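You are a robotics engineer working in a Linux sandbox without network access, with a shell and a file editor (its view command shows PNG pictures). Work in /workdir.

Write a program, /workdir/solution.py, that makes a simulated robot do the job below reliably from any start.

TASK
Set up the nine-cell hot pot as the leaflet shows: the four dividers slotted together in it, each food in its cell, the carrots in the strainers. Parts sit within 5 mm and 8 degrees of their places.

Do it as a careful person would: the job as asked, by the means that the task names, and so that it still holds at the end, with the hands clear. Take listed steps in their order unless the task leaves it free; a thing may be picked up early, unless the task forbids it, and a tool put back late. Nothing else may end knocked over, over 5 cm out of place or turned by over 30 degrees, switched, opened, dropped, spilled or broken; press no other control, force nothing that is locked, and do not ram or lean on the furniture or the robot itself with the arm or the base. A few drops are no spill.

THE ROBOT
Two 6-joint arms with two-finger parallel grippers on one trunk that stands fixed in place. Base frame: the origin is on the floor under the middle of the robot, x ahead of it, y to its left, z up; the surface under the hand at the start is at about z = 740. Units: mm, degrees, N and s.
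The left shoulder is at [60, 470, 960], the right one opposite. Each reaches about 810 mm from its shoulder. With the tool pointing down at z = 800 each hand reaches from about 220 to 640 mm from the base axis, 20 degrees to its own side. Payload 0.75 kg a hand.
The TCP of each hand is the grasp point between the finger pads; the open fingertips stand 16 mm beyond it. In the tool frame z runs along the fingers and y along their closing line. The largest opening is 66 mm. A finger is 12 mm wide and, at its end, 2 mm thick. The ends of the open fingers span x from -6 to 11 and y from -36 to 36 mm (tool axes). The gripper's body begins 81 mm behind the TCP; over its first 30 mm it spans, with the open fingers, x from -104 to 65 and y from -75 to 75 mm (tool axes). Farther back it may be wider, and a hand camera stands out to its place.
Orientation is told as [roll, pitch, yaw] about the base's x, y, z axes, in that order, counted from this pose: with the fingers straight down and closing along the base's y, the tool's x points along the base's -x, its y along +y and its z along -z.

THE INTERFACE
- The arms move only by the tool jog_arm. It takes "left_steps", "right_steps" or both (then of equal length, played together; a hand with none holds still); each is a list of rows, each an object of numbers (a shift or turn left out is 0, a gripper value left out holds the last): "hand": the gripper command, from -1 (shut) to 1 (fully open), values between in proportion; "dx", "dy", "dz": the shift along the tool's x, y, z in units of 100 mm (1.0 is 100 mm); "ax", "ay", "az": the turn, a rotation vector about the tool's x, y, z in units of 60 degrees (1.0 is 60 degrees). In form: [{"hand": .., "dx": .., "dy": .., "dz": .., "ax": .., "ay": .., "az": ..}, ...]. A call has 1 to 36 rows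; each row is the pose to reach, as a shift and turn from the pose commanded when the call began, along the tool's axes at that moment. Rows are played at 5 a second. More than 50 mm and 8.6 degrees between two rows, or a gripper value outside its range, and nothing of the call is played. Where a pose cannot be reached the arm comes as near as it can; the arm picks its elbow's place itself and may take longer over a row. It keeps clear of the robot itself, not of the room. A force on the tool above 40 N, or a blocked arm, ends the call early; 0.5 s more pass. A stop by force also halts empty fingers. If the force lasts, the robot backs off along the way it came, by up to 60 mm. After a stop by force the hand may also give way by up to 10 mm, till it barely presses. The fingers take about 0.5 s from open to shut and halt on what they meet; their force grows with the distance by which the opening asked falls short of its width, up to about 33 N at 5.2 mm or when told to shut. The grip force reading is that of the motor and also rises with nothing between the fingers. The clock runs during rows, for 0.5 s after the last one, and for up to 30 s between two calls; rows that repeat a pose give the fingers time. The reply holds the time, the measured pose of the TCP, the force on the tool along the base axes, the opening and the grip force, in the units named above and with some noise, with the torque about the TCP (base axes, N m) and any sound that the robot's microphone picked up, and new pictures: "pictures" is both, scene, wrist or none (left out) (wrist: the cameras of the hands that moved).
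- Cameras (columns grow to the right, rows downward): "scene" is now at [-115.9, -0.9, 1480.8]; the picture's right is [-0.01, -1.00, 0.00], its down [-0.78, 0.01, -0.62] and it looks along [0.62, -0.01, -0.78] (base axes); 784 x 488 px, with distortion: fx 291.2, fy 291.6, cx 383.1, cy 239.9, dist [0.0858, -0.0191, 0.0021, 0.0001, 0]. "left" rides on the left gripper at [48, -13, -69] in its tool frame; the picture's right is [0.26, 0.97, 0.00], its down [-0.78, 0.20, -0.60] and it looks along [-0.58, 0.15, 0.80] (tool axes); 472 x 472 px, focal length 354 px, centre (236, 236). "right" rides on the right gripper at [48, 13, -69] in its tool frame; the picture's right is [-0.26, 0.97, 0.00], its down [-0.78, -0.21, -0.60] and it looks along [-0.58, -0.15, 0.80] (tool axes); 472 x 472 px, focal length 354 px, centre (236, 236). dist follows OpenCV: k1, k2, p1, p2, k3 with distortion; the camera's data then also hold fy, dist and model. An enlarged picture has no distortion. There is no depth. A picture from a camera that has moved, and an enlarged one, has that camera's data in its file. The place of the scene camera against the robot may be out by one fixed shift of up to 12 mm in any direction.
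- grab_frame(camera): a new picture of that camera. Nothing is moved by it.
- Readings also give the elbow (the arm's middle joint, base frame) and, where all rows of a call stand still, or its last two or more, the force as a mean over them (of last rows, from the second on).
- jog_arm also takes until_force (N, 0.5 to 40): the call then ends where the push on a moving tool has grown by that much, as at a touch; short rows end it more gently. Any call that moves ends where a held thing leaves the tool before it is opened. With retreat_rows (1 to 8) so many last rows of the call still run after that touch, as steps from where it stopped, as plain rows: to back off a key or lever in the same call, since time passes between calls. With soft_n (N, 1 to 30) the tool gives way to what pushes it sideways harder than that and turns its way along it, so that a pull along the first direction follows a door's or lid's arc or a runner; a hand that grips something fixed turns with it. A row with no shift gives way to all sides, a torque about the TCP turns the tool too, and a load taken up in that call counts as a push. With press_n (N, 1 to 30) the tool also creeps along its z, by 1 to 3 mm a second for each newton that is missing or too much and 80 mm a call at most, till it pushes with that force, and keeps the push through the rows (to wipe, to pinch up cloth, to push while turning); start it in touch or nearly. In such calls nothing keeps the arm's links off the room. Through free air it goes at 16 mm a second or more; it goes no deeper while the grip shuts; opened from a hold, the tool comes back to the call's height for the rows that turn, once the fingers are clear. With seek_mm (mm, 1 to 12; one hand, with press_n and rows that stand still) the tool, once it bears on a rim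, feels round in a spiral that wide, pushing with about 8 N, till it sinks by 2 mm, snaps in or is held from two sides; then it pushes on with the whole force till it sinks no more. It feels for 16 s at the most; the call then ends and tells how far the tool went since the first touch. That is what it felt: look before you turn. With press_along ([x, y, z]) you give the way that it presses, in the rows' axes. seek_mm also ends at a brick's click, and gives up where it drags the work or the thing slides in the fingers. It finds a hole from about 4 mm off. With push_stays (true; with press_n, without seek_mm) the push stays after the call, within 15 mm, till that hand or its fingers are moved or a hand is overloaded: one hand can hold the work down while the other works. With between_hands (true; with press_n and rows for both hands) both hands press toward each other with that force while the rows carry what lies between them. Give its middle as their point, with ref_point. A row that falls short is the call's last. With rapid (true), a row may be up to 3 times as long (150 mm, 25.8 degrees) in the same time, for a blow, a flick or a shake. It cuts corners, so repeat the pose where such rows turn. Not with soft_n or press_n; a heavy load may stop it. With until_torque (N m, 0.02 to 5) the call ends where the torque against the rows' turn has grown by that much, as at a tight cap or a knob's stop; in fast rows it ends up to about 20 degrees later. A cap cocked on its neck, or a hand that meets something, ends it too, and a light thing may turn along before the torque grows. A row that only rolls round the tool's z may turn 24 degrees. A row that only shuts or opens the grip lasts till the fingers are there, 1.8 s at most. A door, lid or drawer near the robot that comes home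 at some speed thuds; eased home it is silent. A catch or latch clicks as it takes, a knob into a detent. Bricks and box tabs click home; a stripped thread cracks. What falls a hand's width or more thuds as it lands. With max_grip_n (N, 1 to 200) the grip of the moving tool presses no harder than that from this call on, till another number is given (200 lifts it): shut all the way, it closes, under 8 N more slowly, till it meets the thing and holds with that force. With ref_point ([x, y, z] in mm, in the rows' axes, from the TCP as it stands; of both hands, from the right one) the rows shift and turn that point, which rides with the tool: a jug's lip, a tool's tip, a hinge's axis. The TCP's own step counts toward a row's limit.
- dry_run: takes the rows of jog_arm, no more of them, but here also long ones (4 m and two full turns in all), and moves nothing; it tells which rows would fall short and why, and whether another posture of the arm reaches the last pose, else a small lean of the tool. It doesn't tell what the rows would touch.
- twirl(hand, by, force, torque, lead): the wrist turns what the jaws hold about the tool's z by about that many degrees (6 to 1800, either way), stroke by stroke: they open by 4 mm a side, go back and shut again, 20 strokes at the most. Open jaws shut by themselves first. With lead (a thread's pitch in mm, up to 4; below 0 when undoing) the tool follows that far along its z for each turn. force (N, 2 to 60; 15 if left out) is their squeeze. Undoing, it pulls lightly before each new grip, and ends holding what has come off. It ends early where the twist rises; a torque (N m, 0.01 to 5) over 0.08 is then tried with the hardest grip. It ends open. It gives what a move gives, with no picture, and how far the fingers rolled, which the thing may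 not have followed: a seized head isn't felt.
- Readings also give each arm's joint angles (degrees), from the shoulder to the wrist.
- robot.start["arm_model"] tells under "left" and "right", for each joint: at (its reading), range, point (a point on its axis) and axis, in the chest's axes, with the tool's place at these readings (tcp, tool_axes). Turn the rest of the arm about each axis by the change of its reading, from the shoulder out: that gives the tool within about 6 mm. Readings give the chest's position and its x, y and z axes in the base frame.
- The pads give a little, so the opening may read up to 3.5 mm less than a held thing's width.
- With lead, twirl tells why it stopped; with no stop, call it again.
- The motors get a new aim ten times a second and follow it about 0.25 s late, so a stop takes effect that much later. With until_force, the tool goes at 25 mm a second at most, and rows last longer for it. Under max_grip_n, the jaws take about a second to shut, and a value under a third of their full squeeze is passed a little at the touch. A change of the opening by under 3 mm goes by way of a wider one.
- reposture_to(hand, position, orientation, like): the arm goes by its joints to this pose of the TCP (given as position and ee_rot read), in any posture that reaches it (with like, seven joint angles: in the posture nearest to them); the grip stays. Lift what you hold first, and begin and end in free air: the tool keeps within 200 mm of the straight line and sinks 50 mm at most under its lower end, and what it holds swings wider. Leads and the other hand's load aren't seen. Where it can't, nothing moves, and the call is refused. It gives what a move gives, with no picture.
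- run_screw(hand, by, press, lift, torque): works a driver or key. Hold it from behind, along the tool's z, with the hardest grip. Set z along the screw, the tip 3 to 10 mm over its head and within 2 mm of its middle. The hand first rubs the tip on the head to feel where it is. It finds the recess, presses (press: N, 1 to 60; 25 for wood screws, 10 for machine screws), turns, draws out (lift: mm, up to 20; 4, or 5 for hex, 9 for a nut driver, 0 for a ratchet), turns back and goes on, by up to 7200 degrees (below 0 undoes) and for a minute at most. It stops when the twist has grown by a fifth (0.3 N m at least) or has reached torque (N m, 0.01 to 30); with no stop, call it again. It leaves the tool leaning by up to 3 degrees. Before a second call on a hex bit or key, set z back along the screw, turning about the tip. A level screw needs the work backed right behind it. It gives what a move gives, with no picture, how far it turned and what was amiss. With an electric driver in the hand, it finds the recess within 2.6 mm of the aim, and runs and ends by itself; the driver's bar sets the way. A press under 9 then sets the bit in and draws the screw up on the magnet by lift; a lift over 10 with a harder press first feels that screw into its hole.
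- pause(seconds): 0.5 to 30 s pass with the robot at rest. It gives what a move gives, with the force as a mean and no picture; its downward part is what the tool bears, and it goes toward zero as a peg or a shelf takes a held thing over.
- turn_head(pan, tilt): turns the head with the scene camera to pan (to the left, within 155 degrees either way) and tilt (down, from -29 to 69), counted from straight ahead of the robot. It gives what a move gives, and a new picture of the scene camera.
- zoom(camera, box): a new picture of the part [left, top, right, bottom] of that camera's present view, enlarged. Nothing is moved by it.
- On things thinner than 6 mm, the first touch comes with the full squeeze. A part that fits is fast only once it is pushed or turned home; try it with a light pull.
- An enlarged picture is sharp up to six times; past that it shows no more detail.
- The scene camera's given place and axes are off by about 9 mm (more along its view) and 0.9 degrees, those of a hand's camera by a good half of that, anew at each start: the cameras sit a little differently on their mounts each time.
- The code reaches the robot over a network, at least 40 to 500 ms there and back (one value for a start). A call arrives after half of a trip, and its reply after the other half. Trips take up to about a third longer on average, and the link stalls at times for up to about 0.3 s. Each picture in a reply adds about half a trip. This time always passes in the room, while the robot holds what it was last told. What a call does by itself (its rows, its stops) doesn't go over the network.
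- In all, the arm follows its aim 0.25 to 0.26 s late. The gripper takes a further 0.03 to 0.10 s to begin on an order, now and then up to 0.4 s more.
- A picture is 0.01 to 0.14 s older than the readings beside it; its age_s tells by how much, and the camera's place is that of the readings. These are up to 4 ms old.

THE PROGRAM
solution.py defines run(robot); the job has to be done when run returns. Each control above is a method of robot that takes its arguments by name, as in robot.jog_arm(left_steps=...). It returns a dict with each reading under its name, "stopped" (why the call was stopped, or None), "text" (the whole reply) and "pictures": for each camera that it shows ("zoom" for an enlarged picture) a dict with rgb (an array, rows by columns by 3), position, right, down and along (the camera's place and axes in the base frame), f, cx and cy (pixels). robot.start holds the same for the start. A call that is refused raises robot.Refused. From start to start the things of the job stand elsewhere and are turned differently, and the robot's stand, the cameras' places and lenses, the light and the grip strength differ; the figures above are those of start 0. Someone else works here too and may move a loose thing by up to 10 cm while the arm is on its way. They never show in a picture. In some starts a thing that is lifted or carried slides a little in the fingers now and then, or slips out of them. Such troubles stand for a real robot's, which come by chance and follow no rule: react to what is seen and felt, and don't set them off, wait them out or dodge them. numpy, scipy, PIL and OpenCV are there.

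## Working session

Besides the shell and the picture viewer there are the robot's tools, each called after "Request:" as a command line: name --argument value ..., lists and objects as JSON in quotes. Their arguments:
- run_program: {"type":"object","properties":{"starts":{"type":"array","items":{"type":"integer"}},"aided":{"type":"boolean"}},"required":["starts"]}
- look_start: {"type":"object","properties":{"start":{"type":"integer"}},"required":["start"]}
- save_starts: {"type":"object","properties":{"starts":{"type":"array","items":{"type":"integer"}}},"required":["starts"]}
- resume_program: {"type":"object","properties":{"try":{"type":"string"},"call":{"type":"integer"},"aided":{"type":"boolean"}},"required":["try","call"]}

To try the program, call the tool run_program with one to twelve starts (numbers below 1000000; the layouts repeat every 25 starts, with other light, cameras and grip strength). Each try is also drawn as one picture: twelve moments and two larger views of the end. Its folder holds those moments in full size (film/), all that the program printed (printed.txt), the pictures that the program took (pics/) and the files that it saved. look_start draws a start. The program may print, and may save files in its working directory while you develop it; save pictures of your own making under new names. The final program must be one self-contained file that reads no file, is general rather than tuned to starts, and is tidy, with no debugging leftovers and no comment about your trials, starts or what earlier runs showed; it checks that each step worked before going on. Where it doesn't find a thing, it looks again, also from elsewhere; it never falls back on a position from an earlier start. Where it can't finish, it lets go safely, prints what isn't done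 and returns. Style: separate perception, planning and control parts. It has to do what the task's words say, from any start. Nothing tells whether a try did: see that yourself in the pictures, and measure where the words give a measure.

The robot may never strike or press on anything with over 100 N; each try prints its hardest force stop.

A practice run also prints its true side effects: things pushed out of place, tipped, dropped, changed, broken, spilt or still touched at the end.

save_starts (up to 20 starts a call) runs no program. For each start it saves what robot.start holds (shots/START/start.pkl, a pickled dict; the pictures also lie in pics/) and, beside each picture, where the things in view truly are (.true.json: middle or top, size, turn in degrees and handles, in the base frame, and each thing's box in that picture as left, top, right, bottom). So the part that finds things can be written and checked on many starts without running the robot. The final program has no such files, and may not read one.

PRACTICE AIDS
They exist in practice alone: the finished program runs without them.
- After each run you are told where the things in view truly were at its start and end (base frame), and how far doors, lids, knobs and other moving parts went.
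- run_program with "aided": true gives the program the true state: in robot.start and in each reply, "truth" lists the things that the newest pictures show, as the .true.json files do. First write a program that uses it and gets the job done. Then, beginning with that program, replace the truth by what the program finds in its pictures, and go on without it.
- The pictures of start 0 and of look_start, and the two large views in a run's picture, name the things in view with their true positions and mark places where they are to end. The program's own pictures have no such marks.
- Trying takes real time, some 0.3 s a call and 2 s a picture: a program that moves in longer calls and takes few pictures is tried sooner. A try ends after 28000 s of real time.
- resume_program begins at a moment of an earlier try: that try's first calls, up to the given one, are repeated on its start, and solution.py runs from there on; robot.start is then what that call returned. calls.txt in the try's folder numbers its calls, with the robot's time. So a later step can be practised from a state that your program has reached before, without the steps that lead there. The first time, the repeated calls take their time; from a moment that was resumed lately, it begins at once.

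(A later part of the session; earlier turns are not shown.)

Request:
run_program --starts '[1,2,6,7,8,9,10,11,12,13,14,15]' --aided true

```text
start 1: the program ran to its end; ended at 763 s after 347 calls; force stops 0; side effects: none; picture: runs/015_start1/film.png
truly, at the start (base frame, mm): square pot middle [573.0, 27.0, 772.0], turned -85.0 degrees; slotted divider middle [518.0, 352.0, 777.0], turned 28.0 degrees; slotted divider middle [551.0, 290.0, 777.0], turned 28.0 degrees; slotted divider middle [535.0, 321.0, 777.0], turned 28.0 degrees; slotted divider middle [568.0, 260.0, 777.0], turned 28.0 degrees; strainer middle [671.0, -199.0, 790.0], turned -94.0 degrees; strainer middle [674.0, -336.0, 790.0], turned -63.0 degrees; corn round middle [421.0, -187.0, 756.0], turned -101.0 degrees; corn round middle [486.0, -332.0, 756.0], turned -91.0 degrees; tofu cube middle [492.0, -190.0, 761.0], turned -95.0 degrees; tofu cube middle [560.0, -264.0, 761.0], turned -87.0 degrees; shiitake mushroom middle [418.0, -258.0, 756.0], turned -99.0 degrees; shiitake mushroom middle [557.0, -335.0, 756.0], turned -85.0 degrees; carrot round middle [415.0, -329.0, 756.0], turned -97.0 degrees; carrot round middle [563.0, -194.0, 756.0], turned -89.0 degrees; soup base block middle [489.0, -261.0, 757.0], turned -93.0 degrees
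truly, at the end (base frame, mm): square pot middle [568.0, 28.0, 772.0], turned -85.0 degrees; slotted divider middle [605.0, 32.0, 771.0], turned -85.0 degrees; slotted divider middle [531.0, 26.0, 771.0], turned -85.0 degrees; slotted divider middle [571.0, -9.0, 771.0], turned 5.0 degrees; slotted divider middle [565.0, 67.0, 771.0], turned 4.0 degrees; strainer middle [576.0, -50.0, 794.0], turned -84.0 degrees; strainer middle [560.0, 105.0, 794.0], turned 95.0 degrees; corn round middle [638.0, 108.0, 756.0], turned -94.0 degrees; corn round middle [500.0, -53.0, 756.0], turned -83.0 degrees; tofu cube middle [644.0, 34.0, 761.0], turned -85.0 degrees; tofu cube middle [493.0, 21.0, 761.0], turned -85.0 degrees; shiitake mushroom middle [486.0, 97.0, 756.0], turned -85.0 degrees; shiitake mushroom middle [650.0, -42.0, 756.0], turned -86.0 degrees; carrot round middle [575.0, -47.0, 760.0], turned -90.0 degrees; carrot round middle [561.0, 104.0, 760.0], turned -67.0 degrees; soup base block middle [568.0, 27.0, 757.0], turned -85.0 degrees

start 2: the program ran to its end; ended at 802 s after 351 calls; force stops 0; side effects: none; picture: runs/015_start2/film.png
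truly, at the start (base frame, mm): square pot middle [534.0, 21.0, 772.0], turned -90.0 degrees; slotted divider middle [517.0, 349.0, 777.0], turned -26.0 degrees; slotted divider middle [487.0, 285.0, 777.0], turned -26.0 degrees; slotted divider middle [502.0, 317.0, 777.0], turned -26.0 degrees; slotted divider middle [472.0, 254.0, 777.0], turned -26.0 degrees; strainer middle [701.0, -202.0, 790.0], turned -103.0 degrees; strainer middle [703.0, -319.0, 790.0], turned -96.0 degrees; corn round middle [460.0, -179.0, 756.0], turned -98.0 degrees; corn round middle [530.0, -321.0, 756.0], turned -88.0 degrees; tofu cube middle [531.0, -179.0, 761.0], turned -92.0 degrees; tofu cube middle [602.0, -250.0, 761.0], turned -84.0 degrees; shiitake mushroom middle [460.0, -250.0, 756.0], turned -96.0 degrees; shiitake mushroom middle [601.0, -321.0, 756.0], turned -82.0 degrees; carrot round middle [459.0, -321.0, 756.0], turned -94.0 degrees; carrot round middle [602.0, -179.0, 756.0], turned -86.0 degrees; soup base block middle [531.0, -250.0, 757.0], turned -90.0 degrees
truly, at the end (base frame, mm): square pot middle [529.0, 20.0, 772.0], turned -90.0 degrees; slotted divider middle [492.0, 21.0, 771.0], turned -90.0 degrees; slotted divider middle [568.0, 21.0, 771.0], turned -90.0 degrees; slotted divider middle [531.0, 58.0, 771.0], turned 0.0 degrees; slotted divider middle [530.0, -16.0, 771.0], turned 0.0 degrees; strainer middle [530.0, -57.0, 794.0], turned -90.0 degrees; strainer middle [530.0, 99.0, 794.0], turned 90.0 degrees; corn round middle [605.0, 95.0, 756.0], turned -98.0 degrees; corn round middle [454.0, -55.0, 756.0], turned -87.0 degrees; tofu cube middle [605.0, 21.0, 761.0], turned -89.0 degrees; tofu cube middle [452.0, 20.0, 761.0],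 turned -90.0 degrees; shiitake mushroom middle [454.0, 97.0, 756.0], turned -90.0 degrees; shiitake mushroom middle [607.0, -55.0, 756.0], turned -90.0 degrees; carrot round middle [529.0, -55.0, 760.0], turned -94.0 degrees; carrot round middle [530.0, 96.0, 760.0], turned -85.0 degrees; soup base block middle [530.0, 22.0, 757.0], turned -90.0 degrees
the strainer cannot be set down as it is held

start 6: the program ran to its end; ended at 792 s after 326 calls; force stops 0; side effects: none; picture: runs/015_start6/film.png
truly, at the start (base frame, mm): square pot middle [540.0, 21.0, 772.0], turned -89.0 degrees; slotted divider middle [409.0, 335.0, 777.0], turned 25.0 degrees; slotted divider middle [439.0, 271.0, 777.0], turned 25.0 degrees; slotted divider middle [424.0, 303.0, 777.0], turned 25.0 degrees; slotted divider middle [454.0, 240.0, 777.0], turned 25.0 degrees; strainer middle [712.0, -203.0, 790.0], turned -64.0 degrees; strainer middle [734.0, -302.0, 790.0], turned -89.0 degrees; corn round middle [452.0, -202.0, 756.0], turned -99.0 degrees; corn round middle [520.0, -345.0, 756.0], turned -89.0 degrees; tofu cube middle [523.0, -203.0, 761.0], turned -93.0 degrees; tofu cube middle [593.0, -276.0, 761.0], turned -85.0 degrees; shiitake mushroom middle [451.0, -273.0, 756.0], turned -97.0 degrees; shiitake mushroom middle [591.0, -347.0, 756.0], turned -83.0 degrees; carrot round middle [449.0, -344.0, 756.0], turned -95.0 degrees; carrot round middle [594.0, -205.0, 756.0], turned -87.0 degrees; soup base block middle [522.0, -274.0, 757.0], turned -91.0 degrees
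truly, at the end (base frame, mm): square pot middle [535.0, 21.0, 772.0], turned -89.0 degrees; slotted divider middle [572.0, 23.0, 771.0], turned -89.0 degrees; slotted divider middle [496.0, 22.0, 771.0], turned -89.0 degrees; slotted divider middle [534.0, -14.0, 771.0], turned 1.0 degrees; slotted divider middle [534.0, 60.0, 771.0], turned 1.0 degrees; strainer middle [778.0, -157.0, 790.0], turned -60.0 degrees; strainer middle [533.0, 100.0, 794.0], turned 91.0 degrees; corn round middle [609.0, 98.0, 756.0], turned -98.0 degrees; corn round middle [461.0, -56.0, 756.0], turned -82.0 degrees; tofu cube middle [459.0, 20.0, 761.0], turned -89.0 degrees; tofu cube middle [611.0, 25.0, 761.0], turned -89.0 degrees; shiitake mushroom middle [458.0, 98.0, 756.0], turned -89.0 degrees; shiitake mushroom middle [613.0, -52.0, 756.0], turned -89.0 degrees; carrot round middle [536.0, -53.0, 756.0], turned -97.0 degrees; carrot round middle [534.0, 98.0, 760.0], turned -69.0 degrees; soup base block middle [534.0, 23.0, 757.0], turned -89.0 degrees
the strainer is not where it was
there is no way to bring the strainer at cell (+0, -1)
there is no way to bring the strainer at cell (+0, -1)

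start 7: the program ran to its end; ended at 755 s after 337 calls; force stops 0; side effects: none; picture: runs/015_start7/film.png
truly, at the start (base frame, mm): square pot middle [539.0, 27.0, 772.0], turned -89.0 degrees; slotted divider middle [541.0, 326.0, 777.0], turned -14.0 degrees; slotted divider middle [524.0, 258.0, 777.0], turned -14.0 degrees; slotted divider middle [532.0, 292.0, 777.0], turned -14.0 degrees; slotted divider middle [515.0, 224.0, 777.0], turned -14.0 degrees; strainer middle [693.0, -208.0, 790.0], turned -72.0 degrees; strainer middle [669.0, -343.0, 790.0], turned -93.0 degrees; corn round middle [421.0, -187.0, 756.0], turned -100.0 degrees; corn round middle [487.0, -332.0, 756.0], turned -90.0 degrees; tofu cube middle [492.0, -190.0, 761.0], turned -94.0 degrees; tofu cube middle [560.0, -263.0, 761.0], turned -86.0 degrees; shiitake mushroom middle [418.0, -258.0, 756.0], turned -98.0 degrees; shiitake mushroom middle [558.0, -334.0, 756.0], turned -84.0 degrees; carrot round middle [416.0, -329.0, 756.0], turned -96.0 degrees; carrot round middle [563.0, -192.0, 756.0], turned -88.0 degrees; soup base block middle [489.0, -261.0, 757.0], turned -92.0 degrees
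truly, at the end (base frame, mm): square pot middle [532.0, 26.0, 772.0], turned -90.0 degrees; slotted divider middle [570.0, 27.0, 771.0], turned -90.0 degrees; slotted divider middle [494.0, 26.0, 771.0], turned -90.0 degrees; slotted divider middle [532.0, -12.0, 771.0], turned 0.0 degrees; slotted divider middle [531.0, 66.0, 771.0], turned 1.0 degrees; strainer middle [532.0, -54.0, 794.0], turned -88.0 degrees; strainer middle [529.0, 102.0, 794.0], turned 90.0 degrees; corn round middle [608.0, 104.0, 756.0], turned -98.0 degrees; corn round middle [458.0, -50.0, 756.0], turned -88.0 degrees; tofu cube middle [457.0, 25.0, 761.0], turned -89.0 degrees; tofu cube middle [609.0, 27.0, 761.0], turned -89.0 degrees; shiitake mushroom middle [457.0, 102.0, 756.0], turned -90.0 degrees; shiitake mushroom middle [610.0, -52.0, 756.0], turned -90.0 degrees; carrot round middle [530.0, -55.0, 760.0], turned -92.0 degrees; carrot round middle [531.0, 101.0, 760.0], turned -86.0 degrees; soup base block middle [532.0, 25.0, 757.0], turned -90.0 degrees

start 8: the program ran to its end; ended at 838 s after 341 calls; force stops 0; side effects: none; picture: runs/015_start8/film.png
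truly, at the start (base frame, mm): square pot middle [535.0, 33.0, 772.0], turned -88.0 degrees; slotted divider middle [537.0, 349.0, 777.0], turned 5.0 degrees; slotted divider middle [543.0, 279.0, 777.0], turned 5.0 degrees; slotted divider middle [540.0, 314.0, 777.0], turned 5.0 degrees; slotted divider middle [546.0, 245.0, 777.0], turned 5.0 degrees; strainer middle [714.0, -199.0, 790.0], turned -64.0 degrees; strainer middle [742.0, -295.0, 790.0], turned -104.0 degrees; corn round middle [454.0, -192.0, 756.0], turned -101.0 degrees; corn round middle [519.0, -337.0, 756.0], turned -91.0 degrees; tofu cube middle [525.0, -195.0, 761.0], turned -95.0 degrees; tofu cube middle [593.0, -269.0, 761.0], turned -87.0 degrees; shiitake mushroom middle [451.0, -263.0, 756.0], turned -99.0 degrees; shiitake mushroom middle [590.0, -340.0, 756.0], turned -85.0 degrees; carrot round middle [448.0, -334.0, 756.0], turned -97.0 degrees; carrot round middle [596.0, -199.0, 756.0], turned -89.0 degrees; soup base block middle [522.0, -266.0, 757.0], turned -93.0 degrees
truly, at the end (base frame, mm): square pot middle [530.0, 32.0, 772.0], turned -88.0 degrees; slotted divider middle [568.0, 33.0, 771.0], turned -88.0 degrees; slotted divider middle [492.0, 31.0, 771.0], turned -88.0 degrees; slotted divider middle [531.0, -5.0, 771.0], turned 2.0 degrees; slotted divider middle [529.0, 69.0, 771.0], turned 2.0 degrees; strainer middle [527.0, 111.0, 794.0], turned 92.0 degrees; strainer middle [534.0, -47.0, 794.0], turned -88.0 degrees; corn round middle [604.0, 110.0, 756.0], turned -96.0 degrees; corn round middle [458.0, -46.0, 756.0], turned -85.0 degrees; tofu cube middle [604.0, 36.0, 761.0], turned -88.0 degrees; tofu cube middle [454.0, 31.0, 761.0], turned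 -88.0 degrees; shiitake mushroom middle [452.0, 105.0, 756.0], turned -87.0 degrees; shiitake mushroom middle [610.0, -41.0, 756.0], turned -88.0 degrees; carrot round middle [532.0, -44.0, 760.0], turned -92.0 degrees; carrot round middle [527.0, 108.0, 760.0], turned -83.0 degrees; soup base block middle [529.0, 31.0, 757.0], turned -88.0 degrees
the soup is not where it was

start 9: the program ran to its end; ended at 701 s after 291 calls; force stops 0; side effects: gp strainer1 is still touched; picture: runs/015_start9/film.png
truly, at the start (base frame, mm): square pot middle [542.0, 32.0, 772.0], turned -92.0 degrees; slotted divider middle [567.0, 352.0, 777.0], turned -19.0 degrees; slotted divider middle [545.0, 286.0, 777.0], turned -19.0 degrees; slotted divider middle [556.0, 319.0, 777.0], turned -19.0 degrees; slotted divider middle [533.0, 253.0, 777.0], turned -19.0 degrees; strainer middle [700.0, -202.0, 790.0], turned -80.0 degrees; strainer middle [720.0, -289.0, 790.0], turned -92.0 degrees; corn round middle [460.0, -168.0, 756.0], turned -99.0 degrees; corn round middle [529.0, -310.0, 756.0], turned -89.0 degrees; tofu cube middle [531.0, -168.0, 761.0], turned -93.0 degrees; tofu cube middle [601.0, -240.0, 761.0], turned -85.0 degrees; shiitake mushroom middle [459.0, -239.0, 756.0], turned -97.0 degrees; shiitake mushroom middle [600.0, -311.0, 756.0], turned -83.0 degrees; carrot round middle [458.0, -310.0, 756.0], turned -95.0 degrees; carrot round middle [602.0, -169.0, 756.0], turned -87.0 degrees; soup base block middle [530.0, -239.0, 757.0], turned -91.0 degrees
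truly, at the end (base frame, mm): square pot middle [329.0, 5.0, 772.0], turned -91.0 degrees; slotted divider middle [290.0, 6.0, 771.0], turned -91.0 degrees; slotted divider middle [366.0, 5.0, 771.0], turned -91.0 degrees; slotted divider middle [328.0, -32.0, 771.0], turned -1.0 degrees; slotted divider middle [329.0, 44.0, 771.0], turned -2.0 degrees; strainer middle [329.0, -73.0, 794.0], turned -90.0 degrees; strainer middle [595.0, -177.0, 818.0], turned 74.0 degrees; corn round middle [405.0, 79.0, 756.0], turned -99.0 degrees; corn round middle [253.0, -69.0, 756.0], turned -89.0 degrees; tofu cube middle [405.0, 6.0, 761.0], turned -90.0 degrees; tofu cube middle [253.0, 8.0, 761.0], turned -90.0 degrees; shiitake mushroom middle [459.0, -238.0, 756.0], turned -97.0 degrees; shiitake mushroom middle [600.0, -311.0, 756.0], turned -83.0 degrees; carrot round middle [596.0, -178.0, 784.0], turned -95.0 degrees; carrot round middle [603.0, -168.0, 756.0], turned -87.0 degrees; soup base block middle [329.0, 6.0, 757.0], turned -91.0 degrees
the carrot does not stand where it was set down
there is no way to bring the strainer at cell (+0, +1)
there is no way to bring the strainer at cell (+0, +1)
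the carrot is not where it was
the carrot is not where it was
the carrot is not where it was

start 10: the program ran to its end; ended at 914 s after 351 calls; force stops 0; side effects: none; picture: runs/015_start10/film.png
truly, at the start (base frame, mm): square pot middle [568.0, 24.0, 772.0], turned -86.0 degrees; slotted divider middle [541.0, 353.0, 777.0], turned 26.0 degrees; slotted divider middle [571.0, 290.0, 777.0], turned 26.0 degrees; slotted divider middle [556.0, 321.0, 777.0], turned 26.0 degrees; slotted divider middle [586.0, 258.0, 777.0], turned 26.0 degrees; strainer middle [700.0, -208.0, 790.0], turned -84.0 degrees; strainer middle [720.0, -315.0, 790.0], turned -93.0 degrees; corn round middle [380.0, -182.0, 756.0], turned -99.0 degrees; corn round middle [448.0, -325.0, 756.0], turned -89.0 degrees; tofu cube middle [451.0, -183.0, 761.0], turned -93.0 degrees; tofu cube middle [521.0, -256.0, 761.0], turned -85.0 degrees; shiitake mushroom middle [379.0, -253.0, 756.0], turned -97.0 degrees; shiitake mushroom middle [519.0, -327.0, 756.0], turned -83.0 degrees; carrot round middle [377.0, -324.0, 756.0], turned -95.0 degrees; carrot round middle [522.0, -185.0, 756.0], turned -87.0 degrees; soup base block middle [450.0, -254.0, 757.0], turned -91.0 degrees
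truly, at the end (base frame, mm): square pot middle [484.0, 30.0, 772.0], turned -88.0 degrees; slotted divider middle [521.0, 32.0, 771.0], turned -88.0 degrees; slotted divider middle [445.0, 28.0, 771.0], turned -88.0 degrees; slotted divider middle [485.0, -8.0, 771.0], turned 3.0 degrees; slotted divider middle [482.0, 68.0, 771.0], turned 2.0 degrees; strainer middle [487.0, -48.0, 794.0], turned -87.0 degrees; strainer middle [480.0, 107.0, 794.0], turned 92.0 degrees; corn round middle [557.0, 110.0, 756.0], turned -96.0 degrees; corn round middle [411.0, -50.0, 756.0], turned -85.0 degrees; tofu cube middle [407.0, 29.0, 761.0], turned -88.0 degrees; tofu cube middle [559.0, 33.0, 761.0], turned -88.0 degrees; shiitake mushroom middle [406.0, 103.0, 756.0], turned -87.0 degrees; shiitake mushroom middle [562.0, -43.0, 756.0], turned -88.0 degrees; carrot round middle [487.0, -45.0, 760.0], turned -92.0 degrees; carrot round middle [477.0, 100.0, 760.0], turned -69.0 degrees; soup base block middle [484.0, 31.0, 757.0], turned -88.0 degrees
the pot is not where it was

start 11: the program ran to its end; ended at 814 s after 343 calls; force stops 0; side effects: none; picture: runs/015_start11/film.png
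truly, at the start (base frame, mm): square pot middle [581.0, 26.0, 772.0], turned -94.0 degrees; slotted divider middle [511.0, 350.0, 777.0], turned 30.0 degrees; slotted divider middle [547.0, 290.0, 777.0], turned 30.0 degrees; slotted divider middle [529.0, 320.0, 777.0], turned 30.0 degrees; slotted divider middle [564.0, 260.0, 777.0], turned 30.0 degrees; strainer middle [699.0, -211.0, 790.0], turned -100.0 degrees; strainer middle [690.0, -337.0, 790.0], turned -98.0 degrees; corn round middle [433.0, -184.0, 756.0], turned -97.0 degrees; corn round middle [506.0, -325.0, 756.0], turned -87.0 degrees; tofu cube middle [504.0, -183.0, 761.0], turned -91.0 degrees; tofu cube middle [576.0, -253.0, 761.0], turned -83.0 degrees; shiitake mushroom middle [434.0, -255.0, 756.0], turned -95.0 degrees; shiitake mushroom middle [577.0, -324.0, 756.0], turned -81.0 degrees; carrot round middle [435.0, -326.0, 756.0], turned -93.0 degrees; carrot round middle [575.0, -182.0, 756.0], turned -85.0 degrees; soup base block middle [505.0, -254.0, 757.0], turned -89.0 degrees
truly, at the end (base frame, mm): square pot middle [577.0, 25.0, 772.0], turned -94.0 degrees; slotted divider middle [614.0, 23.0, 771.0], turned -94.0 degrees; slotted divider middle [539.0, 28.0, 771.0], turned -94.0 degrees; slotted divider middle [573.0, -12.0, 771.0], turned -4.0 degrees; slotted divider middle [579.0, 63.0, 771.0], turned -4.0 degrees; strainer middle [571.0, -51.0, 794.0], turned -94.0 degrees; strainer middle [584.0, 104.0, 794.0], turned 85.0 degrees; corn round middle [658.0, 95.0, 756.0], turned -103.0 degrees; corn round middle [497.0, -43.0, 756.0], turned -92.0 degrees; tofu cube middle [501.0, 31.0, 761.0], turned -94.0 degrees; tofu cube middle [654.0, 20.0, 761.0],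 turned -94.0 degrees; shiitake mushroom middle [509.0, 108.0, 756.0], turned -94.0 degrees; shiitake mushroom middle [646.0, -58.0, 756.0], turned -95.0 degrees; carrot round middle [566.0, -53.0, 760.0], turned -98.0 degrees; carrot round middle [581.0, 101.0, 760.0], turned -86.0 degrees; soup base block middle [577.0, 24.0, 757.0], turned -95.0 degrees

start 12: the program ran to its end; ended at 771 s after 338 calls; force stops 0; side effects: none; picture: runs/015_start12/film.png
truly, at the start (base frame, mm): square pot middle [536.0, 17.0, 772.0], turned -88.0 degrees; slotted divider middle [575.0, 333.0, 777.0], turned 3.0 degrees; slotted divider middle [579.0, 263.0, 777.0], turned 3.0 degrees; slotted divider middle [577.0, 298.0, 777.0], turned 3.0 degrees; slotted divider middle [581.0, 228.0, 777.0], turned 3.0 degrees; strainer middle [713.0, -210.0, 790.0], turned -101.0 degrees; strainer middle [732.0, -298.0, 790.0], turned -95.0 degrees; corn round middle [437.0, -196.0, 756.0], turned -94.0 degrees; corn round middle [518.0, -332.0, 756.0], turned -84.0 degrees; tofu cube middle [507.0, -191.0, 761.0], turned -88.0 degrees; tofu cube middle [583.0, -257.0, 761.0], turned -80.0 degrees; shiitake mushroom middle [442.0, -267.0, 756.0], turned -92.0 degrees; shiitake mushroom middle [589.0, -327.0, 756.0], turned -78.0 degrees; carrot round middle [447.0, -338.0, 756.0], turned -90.0 degrees; carrot round middle [578.0, -186.0, 756.0], turned -82.0 degrees; soup base block middle [513.0, -262.0, 757.0], turned -86.0 degrees
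truly, at the end (base frame, mm): square pot middle [455.0, 21.0, 772.0], turned -88.0 degrees; slotted divider middle [492.0, 23.0, 771.0], turned -88.0 degrees; slotted divider middle [417.0, 21.0, 771.0], turned -88.0 degrees; slotted divider middle [456.0, -16.0, 771.0], turned 2.0 degrees; slotted divider middle [453.0, 61.0, 771.0], turned 2.0 degrees; strainer middle [452.0, 100.0, 794.0], turned 92.0 degrees; strainer middle [458.0, -57.0, 794.0], turned -88.0 degrees; corn round middle [529.0, 99.0, 756.0], turned -97.0 degrees; corn round middle [382.0, -58.0, 756.0], turned -86.0 degrees; tofu cube middle [530.0, 23.0, 761.0], turned -88.0 degrees; tofu cube middle [379.0, 18.0, 761.0], turned -88.0 degrees; shiitake mushroom middle [378.0, 95.0, 756.0], turned -88.0 degrees; shiitake mushroom middle [533.0, -53.0, 756.0], turned -88.0 degrees; carrot round middle [456.0, -57.0, 760.0], turned -92.0 degrees; carrot round middle [451.0, 96.0, 760.0], turned -84.0 degrees; soup base block middle [455.0, 21.0, 757.0], turned -88.0 degrees
the pot is not where it was

start 13: the program ran to its end; ended at 710 s after 318 calls; force stops 0; side effects: gp strainer0 is still touched; picture: runs/015_start13/film.png
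truly, at the start (base frame, mm): square pot middle [542.0, 22.0, 772.0], turned -89.0 degrees; slotted divider middle [493.0, 347.0, 777.0], turned 20.0 degrees; slotted divider middle [517.0, 281.0, 777.0], turned 20.0 degrees; slotted divider middle [505.0, 314.0, 777.0], turned 20.0 degrees; slotted divider middle [529.0, 248.0, 777.0], turned 20.0 degrees; strainer middle [729.0, -175.0, 790.0], turned -87.0 degrees; strainer middle [687.0, -320.0, 790.0], turned -73.0 degrees; corn round middle [416.0, -191.0, 756.0], turned -96.0 degrees; corn round middle [492.0, -331.0, 756.0], turned -86.0 degrees; tofu cube middle [487.0, -189.0, 761.0], turned -90.0 degrees; tofu cube middle [560.0, -257.0, 761.0], turned -82.0 degrees; shiitake mushroom middle [418.0, -262.0, 756.0], turned -94.0 degrees; shiitake mushroom middle [563.0, -328.0, 756.0], turned -80.0 degrees; carrot round middle [421.0, -333.0, 756.0], turned -92.0 degrees; carrot round middle [558.0, -186.0, 756.0], turned -84.0 degrees; soup base block middle [489.0, -260.0, 757.0], turned -88.0 degrees
truly, at the end (base frame, mm): square pot middle [331.0, -14.0, 772.0], turned -91.0 degrees; slotted divider middle [368.0, -14.0, 771.0], turned -91.0 degrees; slotted divider middle [292.0, -13.0, 771.0], turned -91.0 degrees; slotted divider middle [330.0, -51.0, 771.0], turned -1.0 degrees; slotted divider middle [331.0, 23.0, 771.0], turned -1.0 degrees; strainer middle [284.0, -491.0, 1001.0], turned -150.0 degrees; strainer middle [332.0, 63.0, 794.0], turned 90.0 degrees; corn round middle [410.0, 61.0, 756.0], turned -99.0 degrees; corn round middle [254.0, -89.0, 756.0], turned -89.0 degrees; tofu cube middle [254.0, -12.0, 761.0], turned -90.0 degrees; tofu cube middle [408.0, -15.0, 761.0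], turned -91.0 degrees; shiitake mushroom middle [418.0, -262.0, 756.0], turned -94.0 degrees; shiitake mushroom middle [563.0, -328.0, 756.0], turned -80.0 degrees; carrot round middle [287.0, -490.0, 968.0], turned -157.0 degrees; carrot round middle [333.0, 61.0, 760.0], turned -82.0 degrees; soup base block middle [329.0, -15.0, 757.0], turned -91.0 degrees
the move was stopped: stopped in row 10 (right hand): the held thing left the tool; the commanded pose is now the measured one
the carrot is not where it was
the carrot does not stand where it was set down
there is no way to bring the strainer at cell (+0, -1)
there is no way to bring the strainer at cell (+0, -1)
there is no way to bring the carrot at cell (+0, -1)

start 14: the program ran to its end; ended at 820 s after 342 calls; force stops 0; side effects: none; picture: runs/015_start14/film.png
truly, at the start (base frame, mm): square pot middle [540.0, 19.0, 772.0], turned -89.0 degrees; slotted divider middle [530.0, 328.0, 777.0], turned 12.0 degrees; slotted divider middle [544.0, 259.0, 777.0], turned 12.0 degrees; slotted divider middle [537.0, 293.0, 777.0], turned 12.0 degrees; slotted divider middle [551.0, 225.0, 777.0], turned 12.0 degrees; strainer middle [713.0, -191.0, 790.0], turned -101.0 degrees; strainer middle [711.0, -298.0, 790.0], turned -76.0 degrees; corn round middle [448.0, -182.0, 756.0], turned -98.0 degrees; corn round middle [518.0, -324.0, 756.0], turned -88.0 degrees; tofu cube middle [519.0, -182.0, 761.0], turned -92.0 degrees; tofu cube middle [590.0, -254.0, 761.0], turned -84.0 degrees; shiitake mushroom middle [448.0, -253.0, 756.0], turned -96.0 degrees; shiitake mushroom middle [589.0, -325.0, 756.0], turned -82.0 degrees; carrot round middle [447.0, -324.0, 756.0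], turned -94.0 degrees; carrot round middle [590.0, -183.0, 756.0], turned -86.0 degrees; soup base block middle [519.0, -253.0, 757.0], turned -90.0 degrees
truly, at the end (base frame, mm): square pot middle [535.0, 17.0, 772.0], turned -89.0 degrees; slotted divider middle [573.0, 17.0, 771.0], turned -89.0 degrees; slotted divider middle [497.0, 17.0, 771.0], turned -89.0 degrees; slotted divider middle [535.0, -21.0, 771.0], turned 1.0 degrees; slotted divider middle [534.0, 55.0, 771.0], turned 0.0 degrees; strainer middle [537.0, -61.0, 794.0], turned -89.0 degrees; strainer middle [534.0, 94.0, 794.0], turned 90.0 degrees; corn round middle [609.0, 94.0, 756.0], turned -99.0 degrees; corn round middle [462.0, -60.0, 756.0], turned -87.0 degrees; tofu cube middle [460.0, 15.0, 761.0], turned -89.0 degrees; tofu cube middle [611.0, 17.0, 761.0], turned -89.0 degrees; shiitake mushroom middle [460.0, 94.0, 756.0], turned -89.0 degrees; shiitake mushroom middle [613.0, -59.0, 756.0], turned -89.0 degrees; carrot round middle [536.0, -60.0, 760.0], turned -93.0 degrees; carrot round middle [531.0, 93.0, 760.0], turned -85.0 degrees; soup base block middle [535.0, 17.0, 757.0], turned -89.0 degrees
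the soup is not where it was

start 15: the program ran to its end; ended at 758 s after 351 calls; force stops 0; side effects: none; picture: runs/015_start15/film.png
truly, at the start (base frame, mm): square pot middle [520.0, 23.0, 772.0], turned -91.0 degrees; slotted divider middle [576.0, 338.0, 777.0], turned -30.0 degrees; slotted divider middle [541.0, 277.0, 777.0], turned -30.0 degrees; slotted divider middle [558.0, 308.0, 777.0], turned -30.0 degrees; slotted divider middle [524.0, 247.0, 777.0], turned -30.0 degrees; strainer middle [752.0, -208.0, 790.0], turned -65.0 degrees; strainer middle [701.0, -325.0, 790.0], turned -71.0 degrees; corn round middle [434.0, -203.0, 756.0], turned -98.0 degrees; corn round middle [505.0, -345.0, 756.0], turned -88.0 degrees; tofu cube middle [505.0, -203.0, 761.0], turned -92.0 degrees; tofu cube middle [576.0, -274.0, 761.0], turned -84.0 degrees; shiitake mushroom middle [434.0, -274.0, 756.0], turned -96.0 degrees; shiitake mushroom middle [576.0, -345.0, 756.0], turned -82.0 degrees; carrot round middle [434.0, -345.0, 756.0], turned -94.0 degrees; carrot round middle [576.0, -203.0, 756.0], turned -86.0 degrees; soup base block middle [505.0, -274.0, 757.0], turned -90.0 degrees
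truly, at the end (base frame, mm): square pot middle [515.0, 22.0, 772.0], turned -91.0 degrees; slotted divider middle [477.0, 24.0, 771.0], turned -91.0 degrees; slotted divider middle [553.0, 23.0, 771.0], turned -91.0 degrees; slotted divider middle [516.0, 60.0, 771.0], turned -1.0 degrees; slotted divider middle [514.0, -13.0, 771.0], turned -1.0 degrees; strainer middle [514.0, -57.0, 794.0], turned -91.0 degrees; strainer middle [512.0, 101.0, 794.0], turned 87.0 degrees; corn round middle [591.0, 97.0, 756.0], turned -99.0 degrees; corn round middle [438.0, -51.0, 756.0], turned -89.0 degrees; tofu cube middle [438.0, 23.0, 761.0], turned -91.0 degrees; tofu cube middle [591.0, 20.0, 761.0], turned -90.0 degrees; shiitake mushroom middle [440.0, 100.0, 756.0], turned -91.0 degrees; shiitake mushroom middle [591.0, -55.0, 756.0], turned -91.0 degrees; carrot round middle [514.0, -50.0, 760.0], turned -96.0 degrees; carrot round middle [514.0, 100.0, 760.0], turned -73.0 degrees; soup base block middle [515.0, 24.0, 757.0], turned -91.0 degrees
```

```bash
cd /workdir; wc -l src/*; cat src/p_job.py src/n_handling.py
```

```text
  165 src/a_geometry.py
  105 src/c_shapes.py
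  147 src/d_parts.py
  219 src/e_fit.py
   89 src/f_find.py
   96 src/g_calibration.py
   77 src/h_world.py
  256 src/i_sight.py
  330 src/k_plan.py
  222 src/m_control.py
  193 src/n_handling.py
  112 src/p_job.py
 2011 total


# ======================================================================================
# The job
# ======================================================================================

MOVES_PER_SEAT, MAX_SLIDES, MAX_TROUBLES = 7, 8, 20


class Job:
    def __init__(self, robot):
        self.link = Link(robot)
        self.arms = [Arm(self.link, "left"), Arm(self.link, "right")]
        self.world = World([seat.kind for seat in SEATS])
        self.sight = Sight(self.link, self.arms, self.world)
        self.hands = Hands(self.link, self.arms, self.world, self.sight)
        self.moves = dict.fromkeys(SEATS, 0)
        self.slides = 0
        self.home = self.workplace = None
        self.calibrated = False

    def survey(self):
        self.hands.withdraw()
        missing = self.sight.survey(SEATS)
        note("missing", [thing.kind for thing in missing])
        note("world", self.world)
        if self.world.pot in missing:
            raise Trouble("the pot is not to be seen")

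    def prepare(self):
        for arm in self.arms:
            arm.anchor()
        for arm in self.arms:
            self.hands.find_camera(arm)
        self.sight.aim_head()

    def calibrate(self):
        left, right = self.arms
        world, hands = self.world, self.hands
        views = hands.take_bearings(left, world.rack, (40, -20, -70), 910)
        if len(views) < 2:
            raise Trouble("the rack is not where it was")
        self.sight.sort_dividers(views)
        hands.take_bearings(left, world.pot, (0,), 900)
        if not hands.take_bearings(right, world.tray, (-30, 40), 910):
            raise Trouble("the tray is not where it was")
        hands.take_bearings(right, world.pot, (0,), 900)
        self.calibrated = True

    def slide(self, wanted):
        self.slides += 1
        goal, holds = plan_slide(self.world, self.arms, wanted)
        if goal is not None:
            self.hands.slide_pot(goal, holds)
            self.survey()

    def fetch_pot(self):
        pot = self.world.pot
        before = pot.pose
        self.slide(WORKPLACE)
        self.home = before if self.home is None else self.home
        for arm in self.arms[::-1]:
            self.hands.take_bearings(arm, pot, (-45, 0, 45), 890)
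        self.workplace = pot.pose

    def pot_is_at(self, place):
        return place is not None and np.abs(self.world.pot.corners(place) - self.world.pot.corners()).max() < 20

    def next_seat(self):
        return next((seat for seat in SEATS if not seat.occupant(self.world) and self.moves[seat] < MOVES_PER_SEAT), None)

    def step(self):
        """Does the next thing that is to be done; tells whether there was one."""
        seat = self.next_seat()
        holder = next((arm for arm in self.arms if arm.held), None)
        if not self.calibrated:
            self.calibrate()
        elif holder:
            self.hands.put(holder, plan_put(self.world, holder, seat))
        elif seat is None:
            return False
        elif not self.pot_is_at(self.workplace) and self.slides < MAX_SLIDES:
            self.fetch_pot()
        else:
            self.moves[seat] += 1
            move = plan_move(self.world, self.arms, seat)
            if move is None:
                self.moves[seat] += 3
                raise Trouble(f"there is no way to bring {seat.name}")
            note("move", seat.name, move.arm.side, move.cost, move.thing.pose, move.grasp.tool, move.goal)
            self.hands.pick(move.arm, move.thing, move.grasp)
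            self.hands.put(move.arm, move.goal)
            note("misfit", seat.name, seat.misfit(self.world))
        return True

    def work(self):
        self.prepare()
        for _ in range(6):
            try:
                self.survey()
                while self.step():
                    pass
                self.survey()
                self.slide(self.home)
                return
            except Trouble as trouble:
                print(trouble)
                note("TROUBLE", trouble)


def run(robot):
    Job(robot).work()


# ======================================================================================
# Control: picking up, setting down and sliding, each checked as it goes
# ======================================================================================

FULL_GRIP = 200
GRIP_FORCES = {"tofu": 8, "soup": 15, "carrot": 15, "corn": 15, "mushroom": 12}
STAND_OFF = 45.0


class Hands:
    def __init__(self, link, arms, world, sight):
        self.link, self.arms, self.world, self.sight = link, arms, world, sight

    def other(self, arm):
        return self.arms[1 - self.arms.index(arm)]

    def travel(self, arm, goal, opening=None):
        arm.go(route(self.world, arm, goal, opening or 0), 20 if arm.held else 28, opening)

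    def rise(self, arm, height):
        arm.go([shifted(arm.pose, Z * height)], 8, free=False)

    def park(self, arm):
        if gap(arm.pose, arm.rest)[0] > 40:
            self.travel(arm, arm.rest)
        if not arm.command_known:
            arm.anchor()

    def stand_by(self, arm, thing):
        """The free hand watches while a divider is set in, and keeps out of the way otherwise."""
        goal = watchpoint(arm, self.world.pot)
        if thing.kind not in DIVIDERS or not arm.reaches(goal):
            self.park(arm)
        elif gap(arm.pose, goal)[0] > 20:
            self.travel(arm, goal, MAX_OPENING)

    def find_camera(self, arm):
        inward = -np.sign(arm.chain.shoulder[1])
        for shift in ((0, 0, 0), (60, 120 * inward, -20), (0, 220 * inward, -20)):
            self.travel(arm, shifted(arm.rest, shift), MAX_OPENING)
            if self.sight.find_camera(arm):
                return self.park(arm)
        raise Trouble(f"the {arm.side} camera does not show its fingers")

    def take_bearings(self, arm, thing, yaws, height):
        """Calibrates an arm by looking at a thing from several sides; returns the views that served."""
        self.park(self.other(arm))
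        views = []
        for yaw in yaws:
            goal = viewpoint(arm, at_height(thing.pose, TABLE + 30)[:3, 3], yaw * DEG, height)
            if goal is not None:
                self.travel(arm, goal, MAX_OPENING)
                view, trusted = self.sight.bearings(arm)
                views += [view] * trusted
        return views

    def check_pot(self):
        if not self.sight.confirm_vessel(self.world.pot, 2.5):
            raise Trouble("the pot is not where it was")

    def check_grip(self, arm, kind, width):
        note("grip", kind, arm.opening, self.link.readings[arm.side + "_grasp_force"])
        if not arm.grips(width):
            raise Trouble(f"the {kind} is not in the fingers")

    def look_at(self, arm, thing):
        is_pot = thing is self.world.pot
        view, trusted = self.sight.bearings(arm, [] if is_pot else [thing])
        if not (trusted if is_pot else self.sight.confirm(thing, view, 2 if trusted else 5)):
            raise Trouble(f"the {thing.kind} is not where it was")

    def reach_around(self, arm, thing, grasp):
        """Brings the open fingers around a thing, looking on the way."""
        def goal(back):
            return thing.pose @ grasp.tool @ pose(-Z * back)

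        self.travel(arm, goal(STAND_OFF), grasp.opening)
        for _ in range(3):
            self.look_at(arm, thing)
            if gap(arm.pose, goal(STAND_OFF))[0] < 7:
                break
            arm.go([goal(STAND_OFF)], 8)
        arm.go([goal(27), goal(0)], 6, free=False)
        arm.settle(goal(0), 2, 2, 2)
        if gap(arm.pose, goal(0))[0] > 5:
            raise Trouble(f"the fingers do not get around the {thing.kind}")

    def pick(self, arm, thing, grasp):
        self.stand_by(self.other(arm), thing)
        self.reach_around(arm, thing, grasp)
        arm.set_fingers(0, 6, max_grip_n=GRIP_FORCES.get(thing.kind, FULL_GRIP))
        self.check_grip(arm, thing.kind, grasp.width)
        arm.take(thing, grasp)
        self.rise(arm, 40)
        self.check_grip(arm, thing.kind, grasp.width)

    def look_at_held(self, arm):
        """Measures how the part sits in the fingers."""
        thing = arm.held
        self.check_grip(arm, thing.kind, arm.width)
        if thing.kind in DIVIDERS:
            views = [self.sight.view_of(np.r_[thing.corners(arm.held_pose), self.world.pot.corners()])]
            view, trusted = self.sight.bearings(self.other(arm))
            views += [view] * trusted
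        else:
            views = [self.sight.bearings(arm)[0]]
        if not self.sight.confirm_held(arm, views):
            raise Trouble(f"the {thing.kind} does not show in the fingers")

    def lower(self, arm, goal):
        """Lets the held part down step by step, and stops if it catches on something."""
        way = arm.pose[2, 3] - goal[2, 3]
        for height in np.linspace(way, 0, int(way / 32) + 2)[1:]:
            arm.go([shifted(goal, Z * height)], 5, free=False)
            if arm.pose[2, 3] - goal[2, 3] > height + 7:
                raise Trouble(f"the {arm.held.kind} does not go down")
        arm.settle(goal, 3 if arm.held.kind in DIVIDERS else 1.3, 8, 4)

    def let_go(self, arm):
        arm.set_fingers(arm.width + 2 * RELEASE_GAP + 8 * (arm.held.kind not in FOOD_SIZES), 4)
        arm.give_up()
        self.rise(arm, 50)

    def put(self, arm, goal):
        """Sets the held part down at a goal; a goal in the pot follows the pot."""
        thing, pot = arm.held, self.world.pot
        in_pot = inverse(pot.pose) @ goal if pot.covers(goal[:3, 3], POT_WALL) else None
        height, aside = approach(thing, goal, self.world.standing())

        def tool(shift):
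            return shifted(goal @ inverse(arm.grip), shift)

        self.stand_by(self.other(arm), thing)
        self.travel(arm, tool(Z * height + aside))
        for _ in range(3):
            if in_pot is not None:
                self.check_pot()
                goal = pot.pose @ in_pot
            self.look_at_held(arm)
            goal = best_goal(self.world, arm, [goal])
            if goal is None:
                raise Trouble(f"the {thing.kind} cannot be set down as it is held")
            distance, angle = gap(arm.pose, tool(Z * height + aside))
            if distance < 7 and angle < 3 * DEG:
                break
            self.travel(arm, tool(Z * height + aside))
        drop = release_height(tool(0), arm.width, self.world.standing())
        note("put", thing.kind, "drop", drop)
        arm.go([tool(Z * (height - 4)), tool(Z * (height - 10))], 4)
        arm.settle(tool(Z * (height - 10)), 1.5 if thing.kind in DIVIDERS else 3)
        self.lower(arm, tool(Z * drop))
        self.let_go(arm)
        thing.pose = goal
        arm.set_fingers(MAX_OPENING, 2)
        if not self.sight.confirm(thing, self.sight.bearings(arm, [thing])[0], 3):
            raise Trouble(f"the {thing.kind} does not stand where it was set down")

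    def slide_pot(self, goal, holds):
        """Slides the pot over the table, with one of its walls pinched in each hand."""
        pot = self.world.pot
        for arm in self.arms:
            self.park(arm)
        for arm, grasp in zip(self.arms, holds):
            self.reach_around(arm, pot, grasp)
        self.link.play({arm: [arm.relaxed()] * 4 for arm in self.arms}, 0, max_grip_n=FULL_GRIP)
        for arm, grasp in zip(self.arms, holds):
            self.check_grip(arm, "pot", grasp.width)
        places = [slid(pot.pose, goal, share) for share in eased(int(gap(pot.pose, goal)[0] / 8) + 5)]
        grips = {arm: inverse(pot.pose) @ arm.pose for arm in self.arms}
        self.link.play({arm: arm.commands([arm.calibration.reading_for(place @ grip) for place in places])
                        for arm, grip in grips.items()})
        for arm in self.arms:
            note("slid", arm.side, arm.opening, arm.pose @ inverse(grips[arm]), goal)
        self.link.play({arm: [arm.relaxed()] * 2 for arm in self.arms})
        self.world.move(pot, at_height(slid(*(arm.pose @ inverse(grip) for arm, grip in grips.items()), 0.5), TABLE))
        self.link.play({arm: [arm.relaxed()] * 3 for arm in self.arms}, holds[0].width + 10)
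        for arm in self.arms:
            self.rise(arm, 50)
            self.park(arm)

    def withdraw(self):
        """After a trouble: frees the fingers of anything but a part that is still held, and parks the arms."""
        for arm in self.arms:
            if arm.held and not arm.grips(arm.width):
                thing = arm.held
                arm.give_up()
                thing.pose = None
            if not arm.held and self.link.readings[arm.side + "_grasp_force"] > 3:
                arm.set_fingers(min(arm.opening + 7, MAX_OPENING))
        for arm in self.arms:
            self.park(arm)
```

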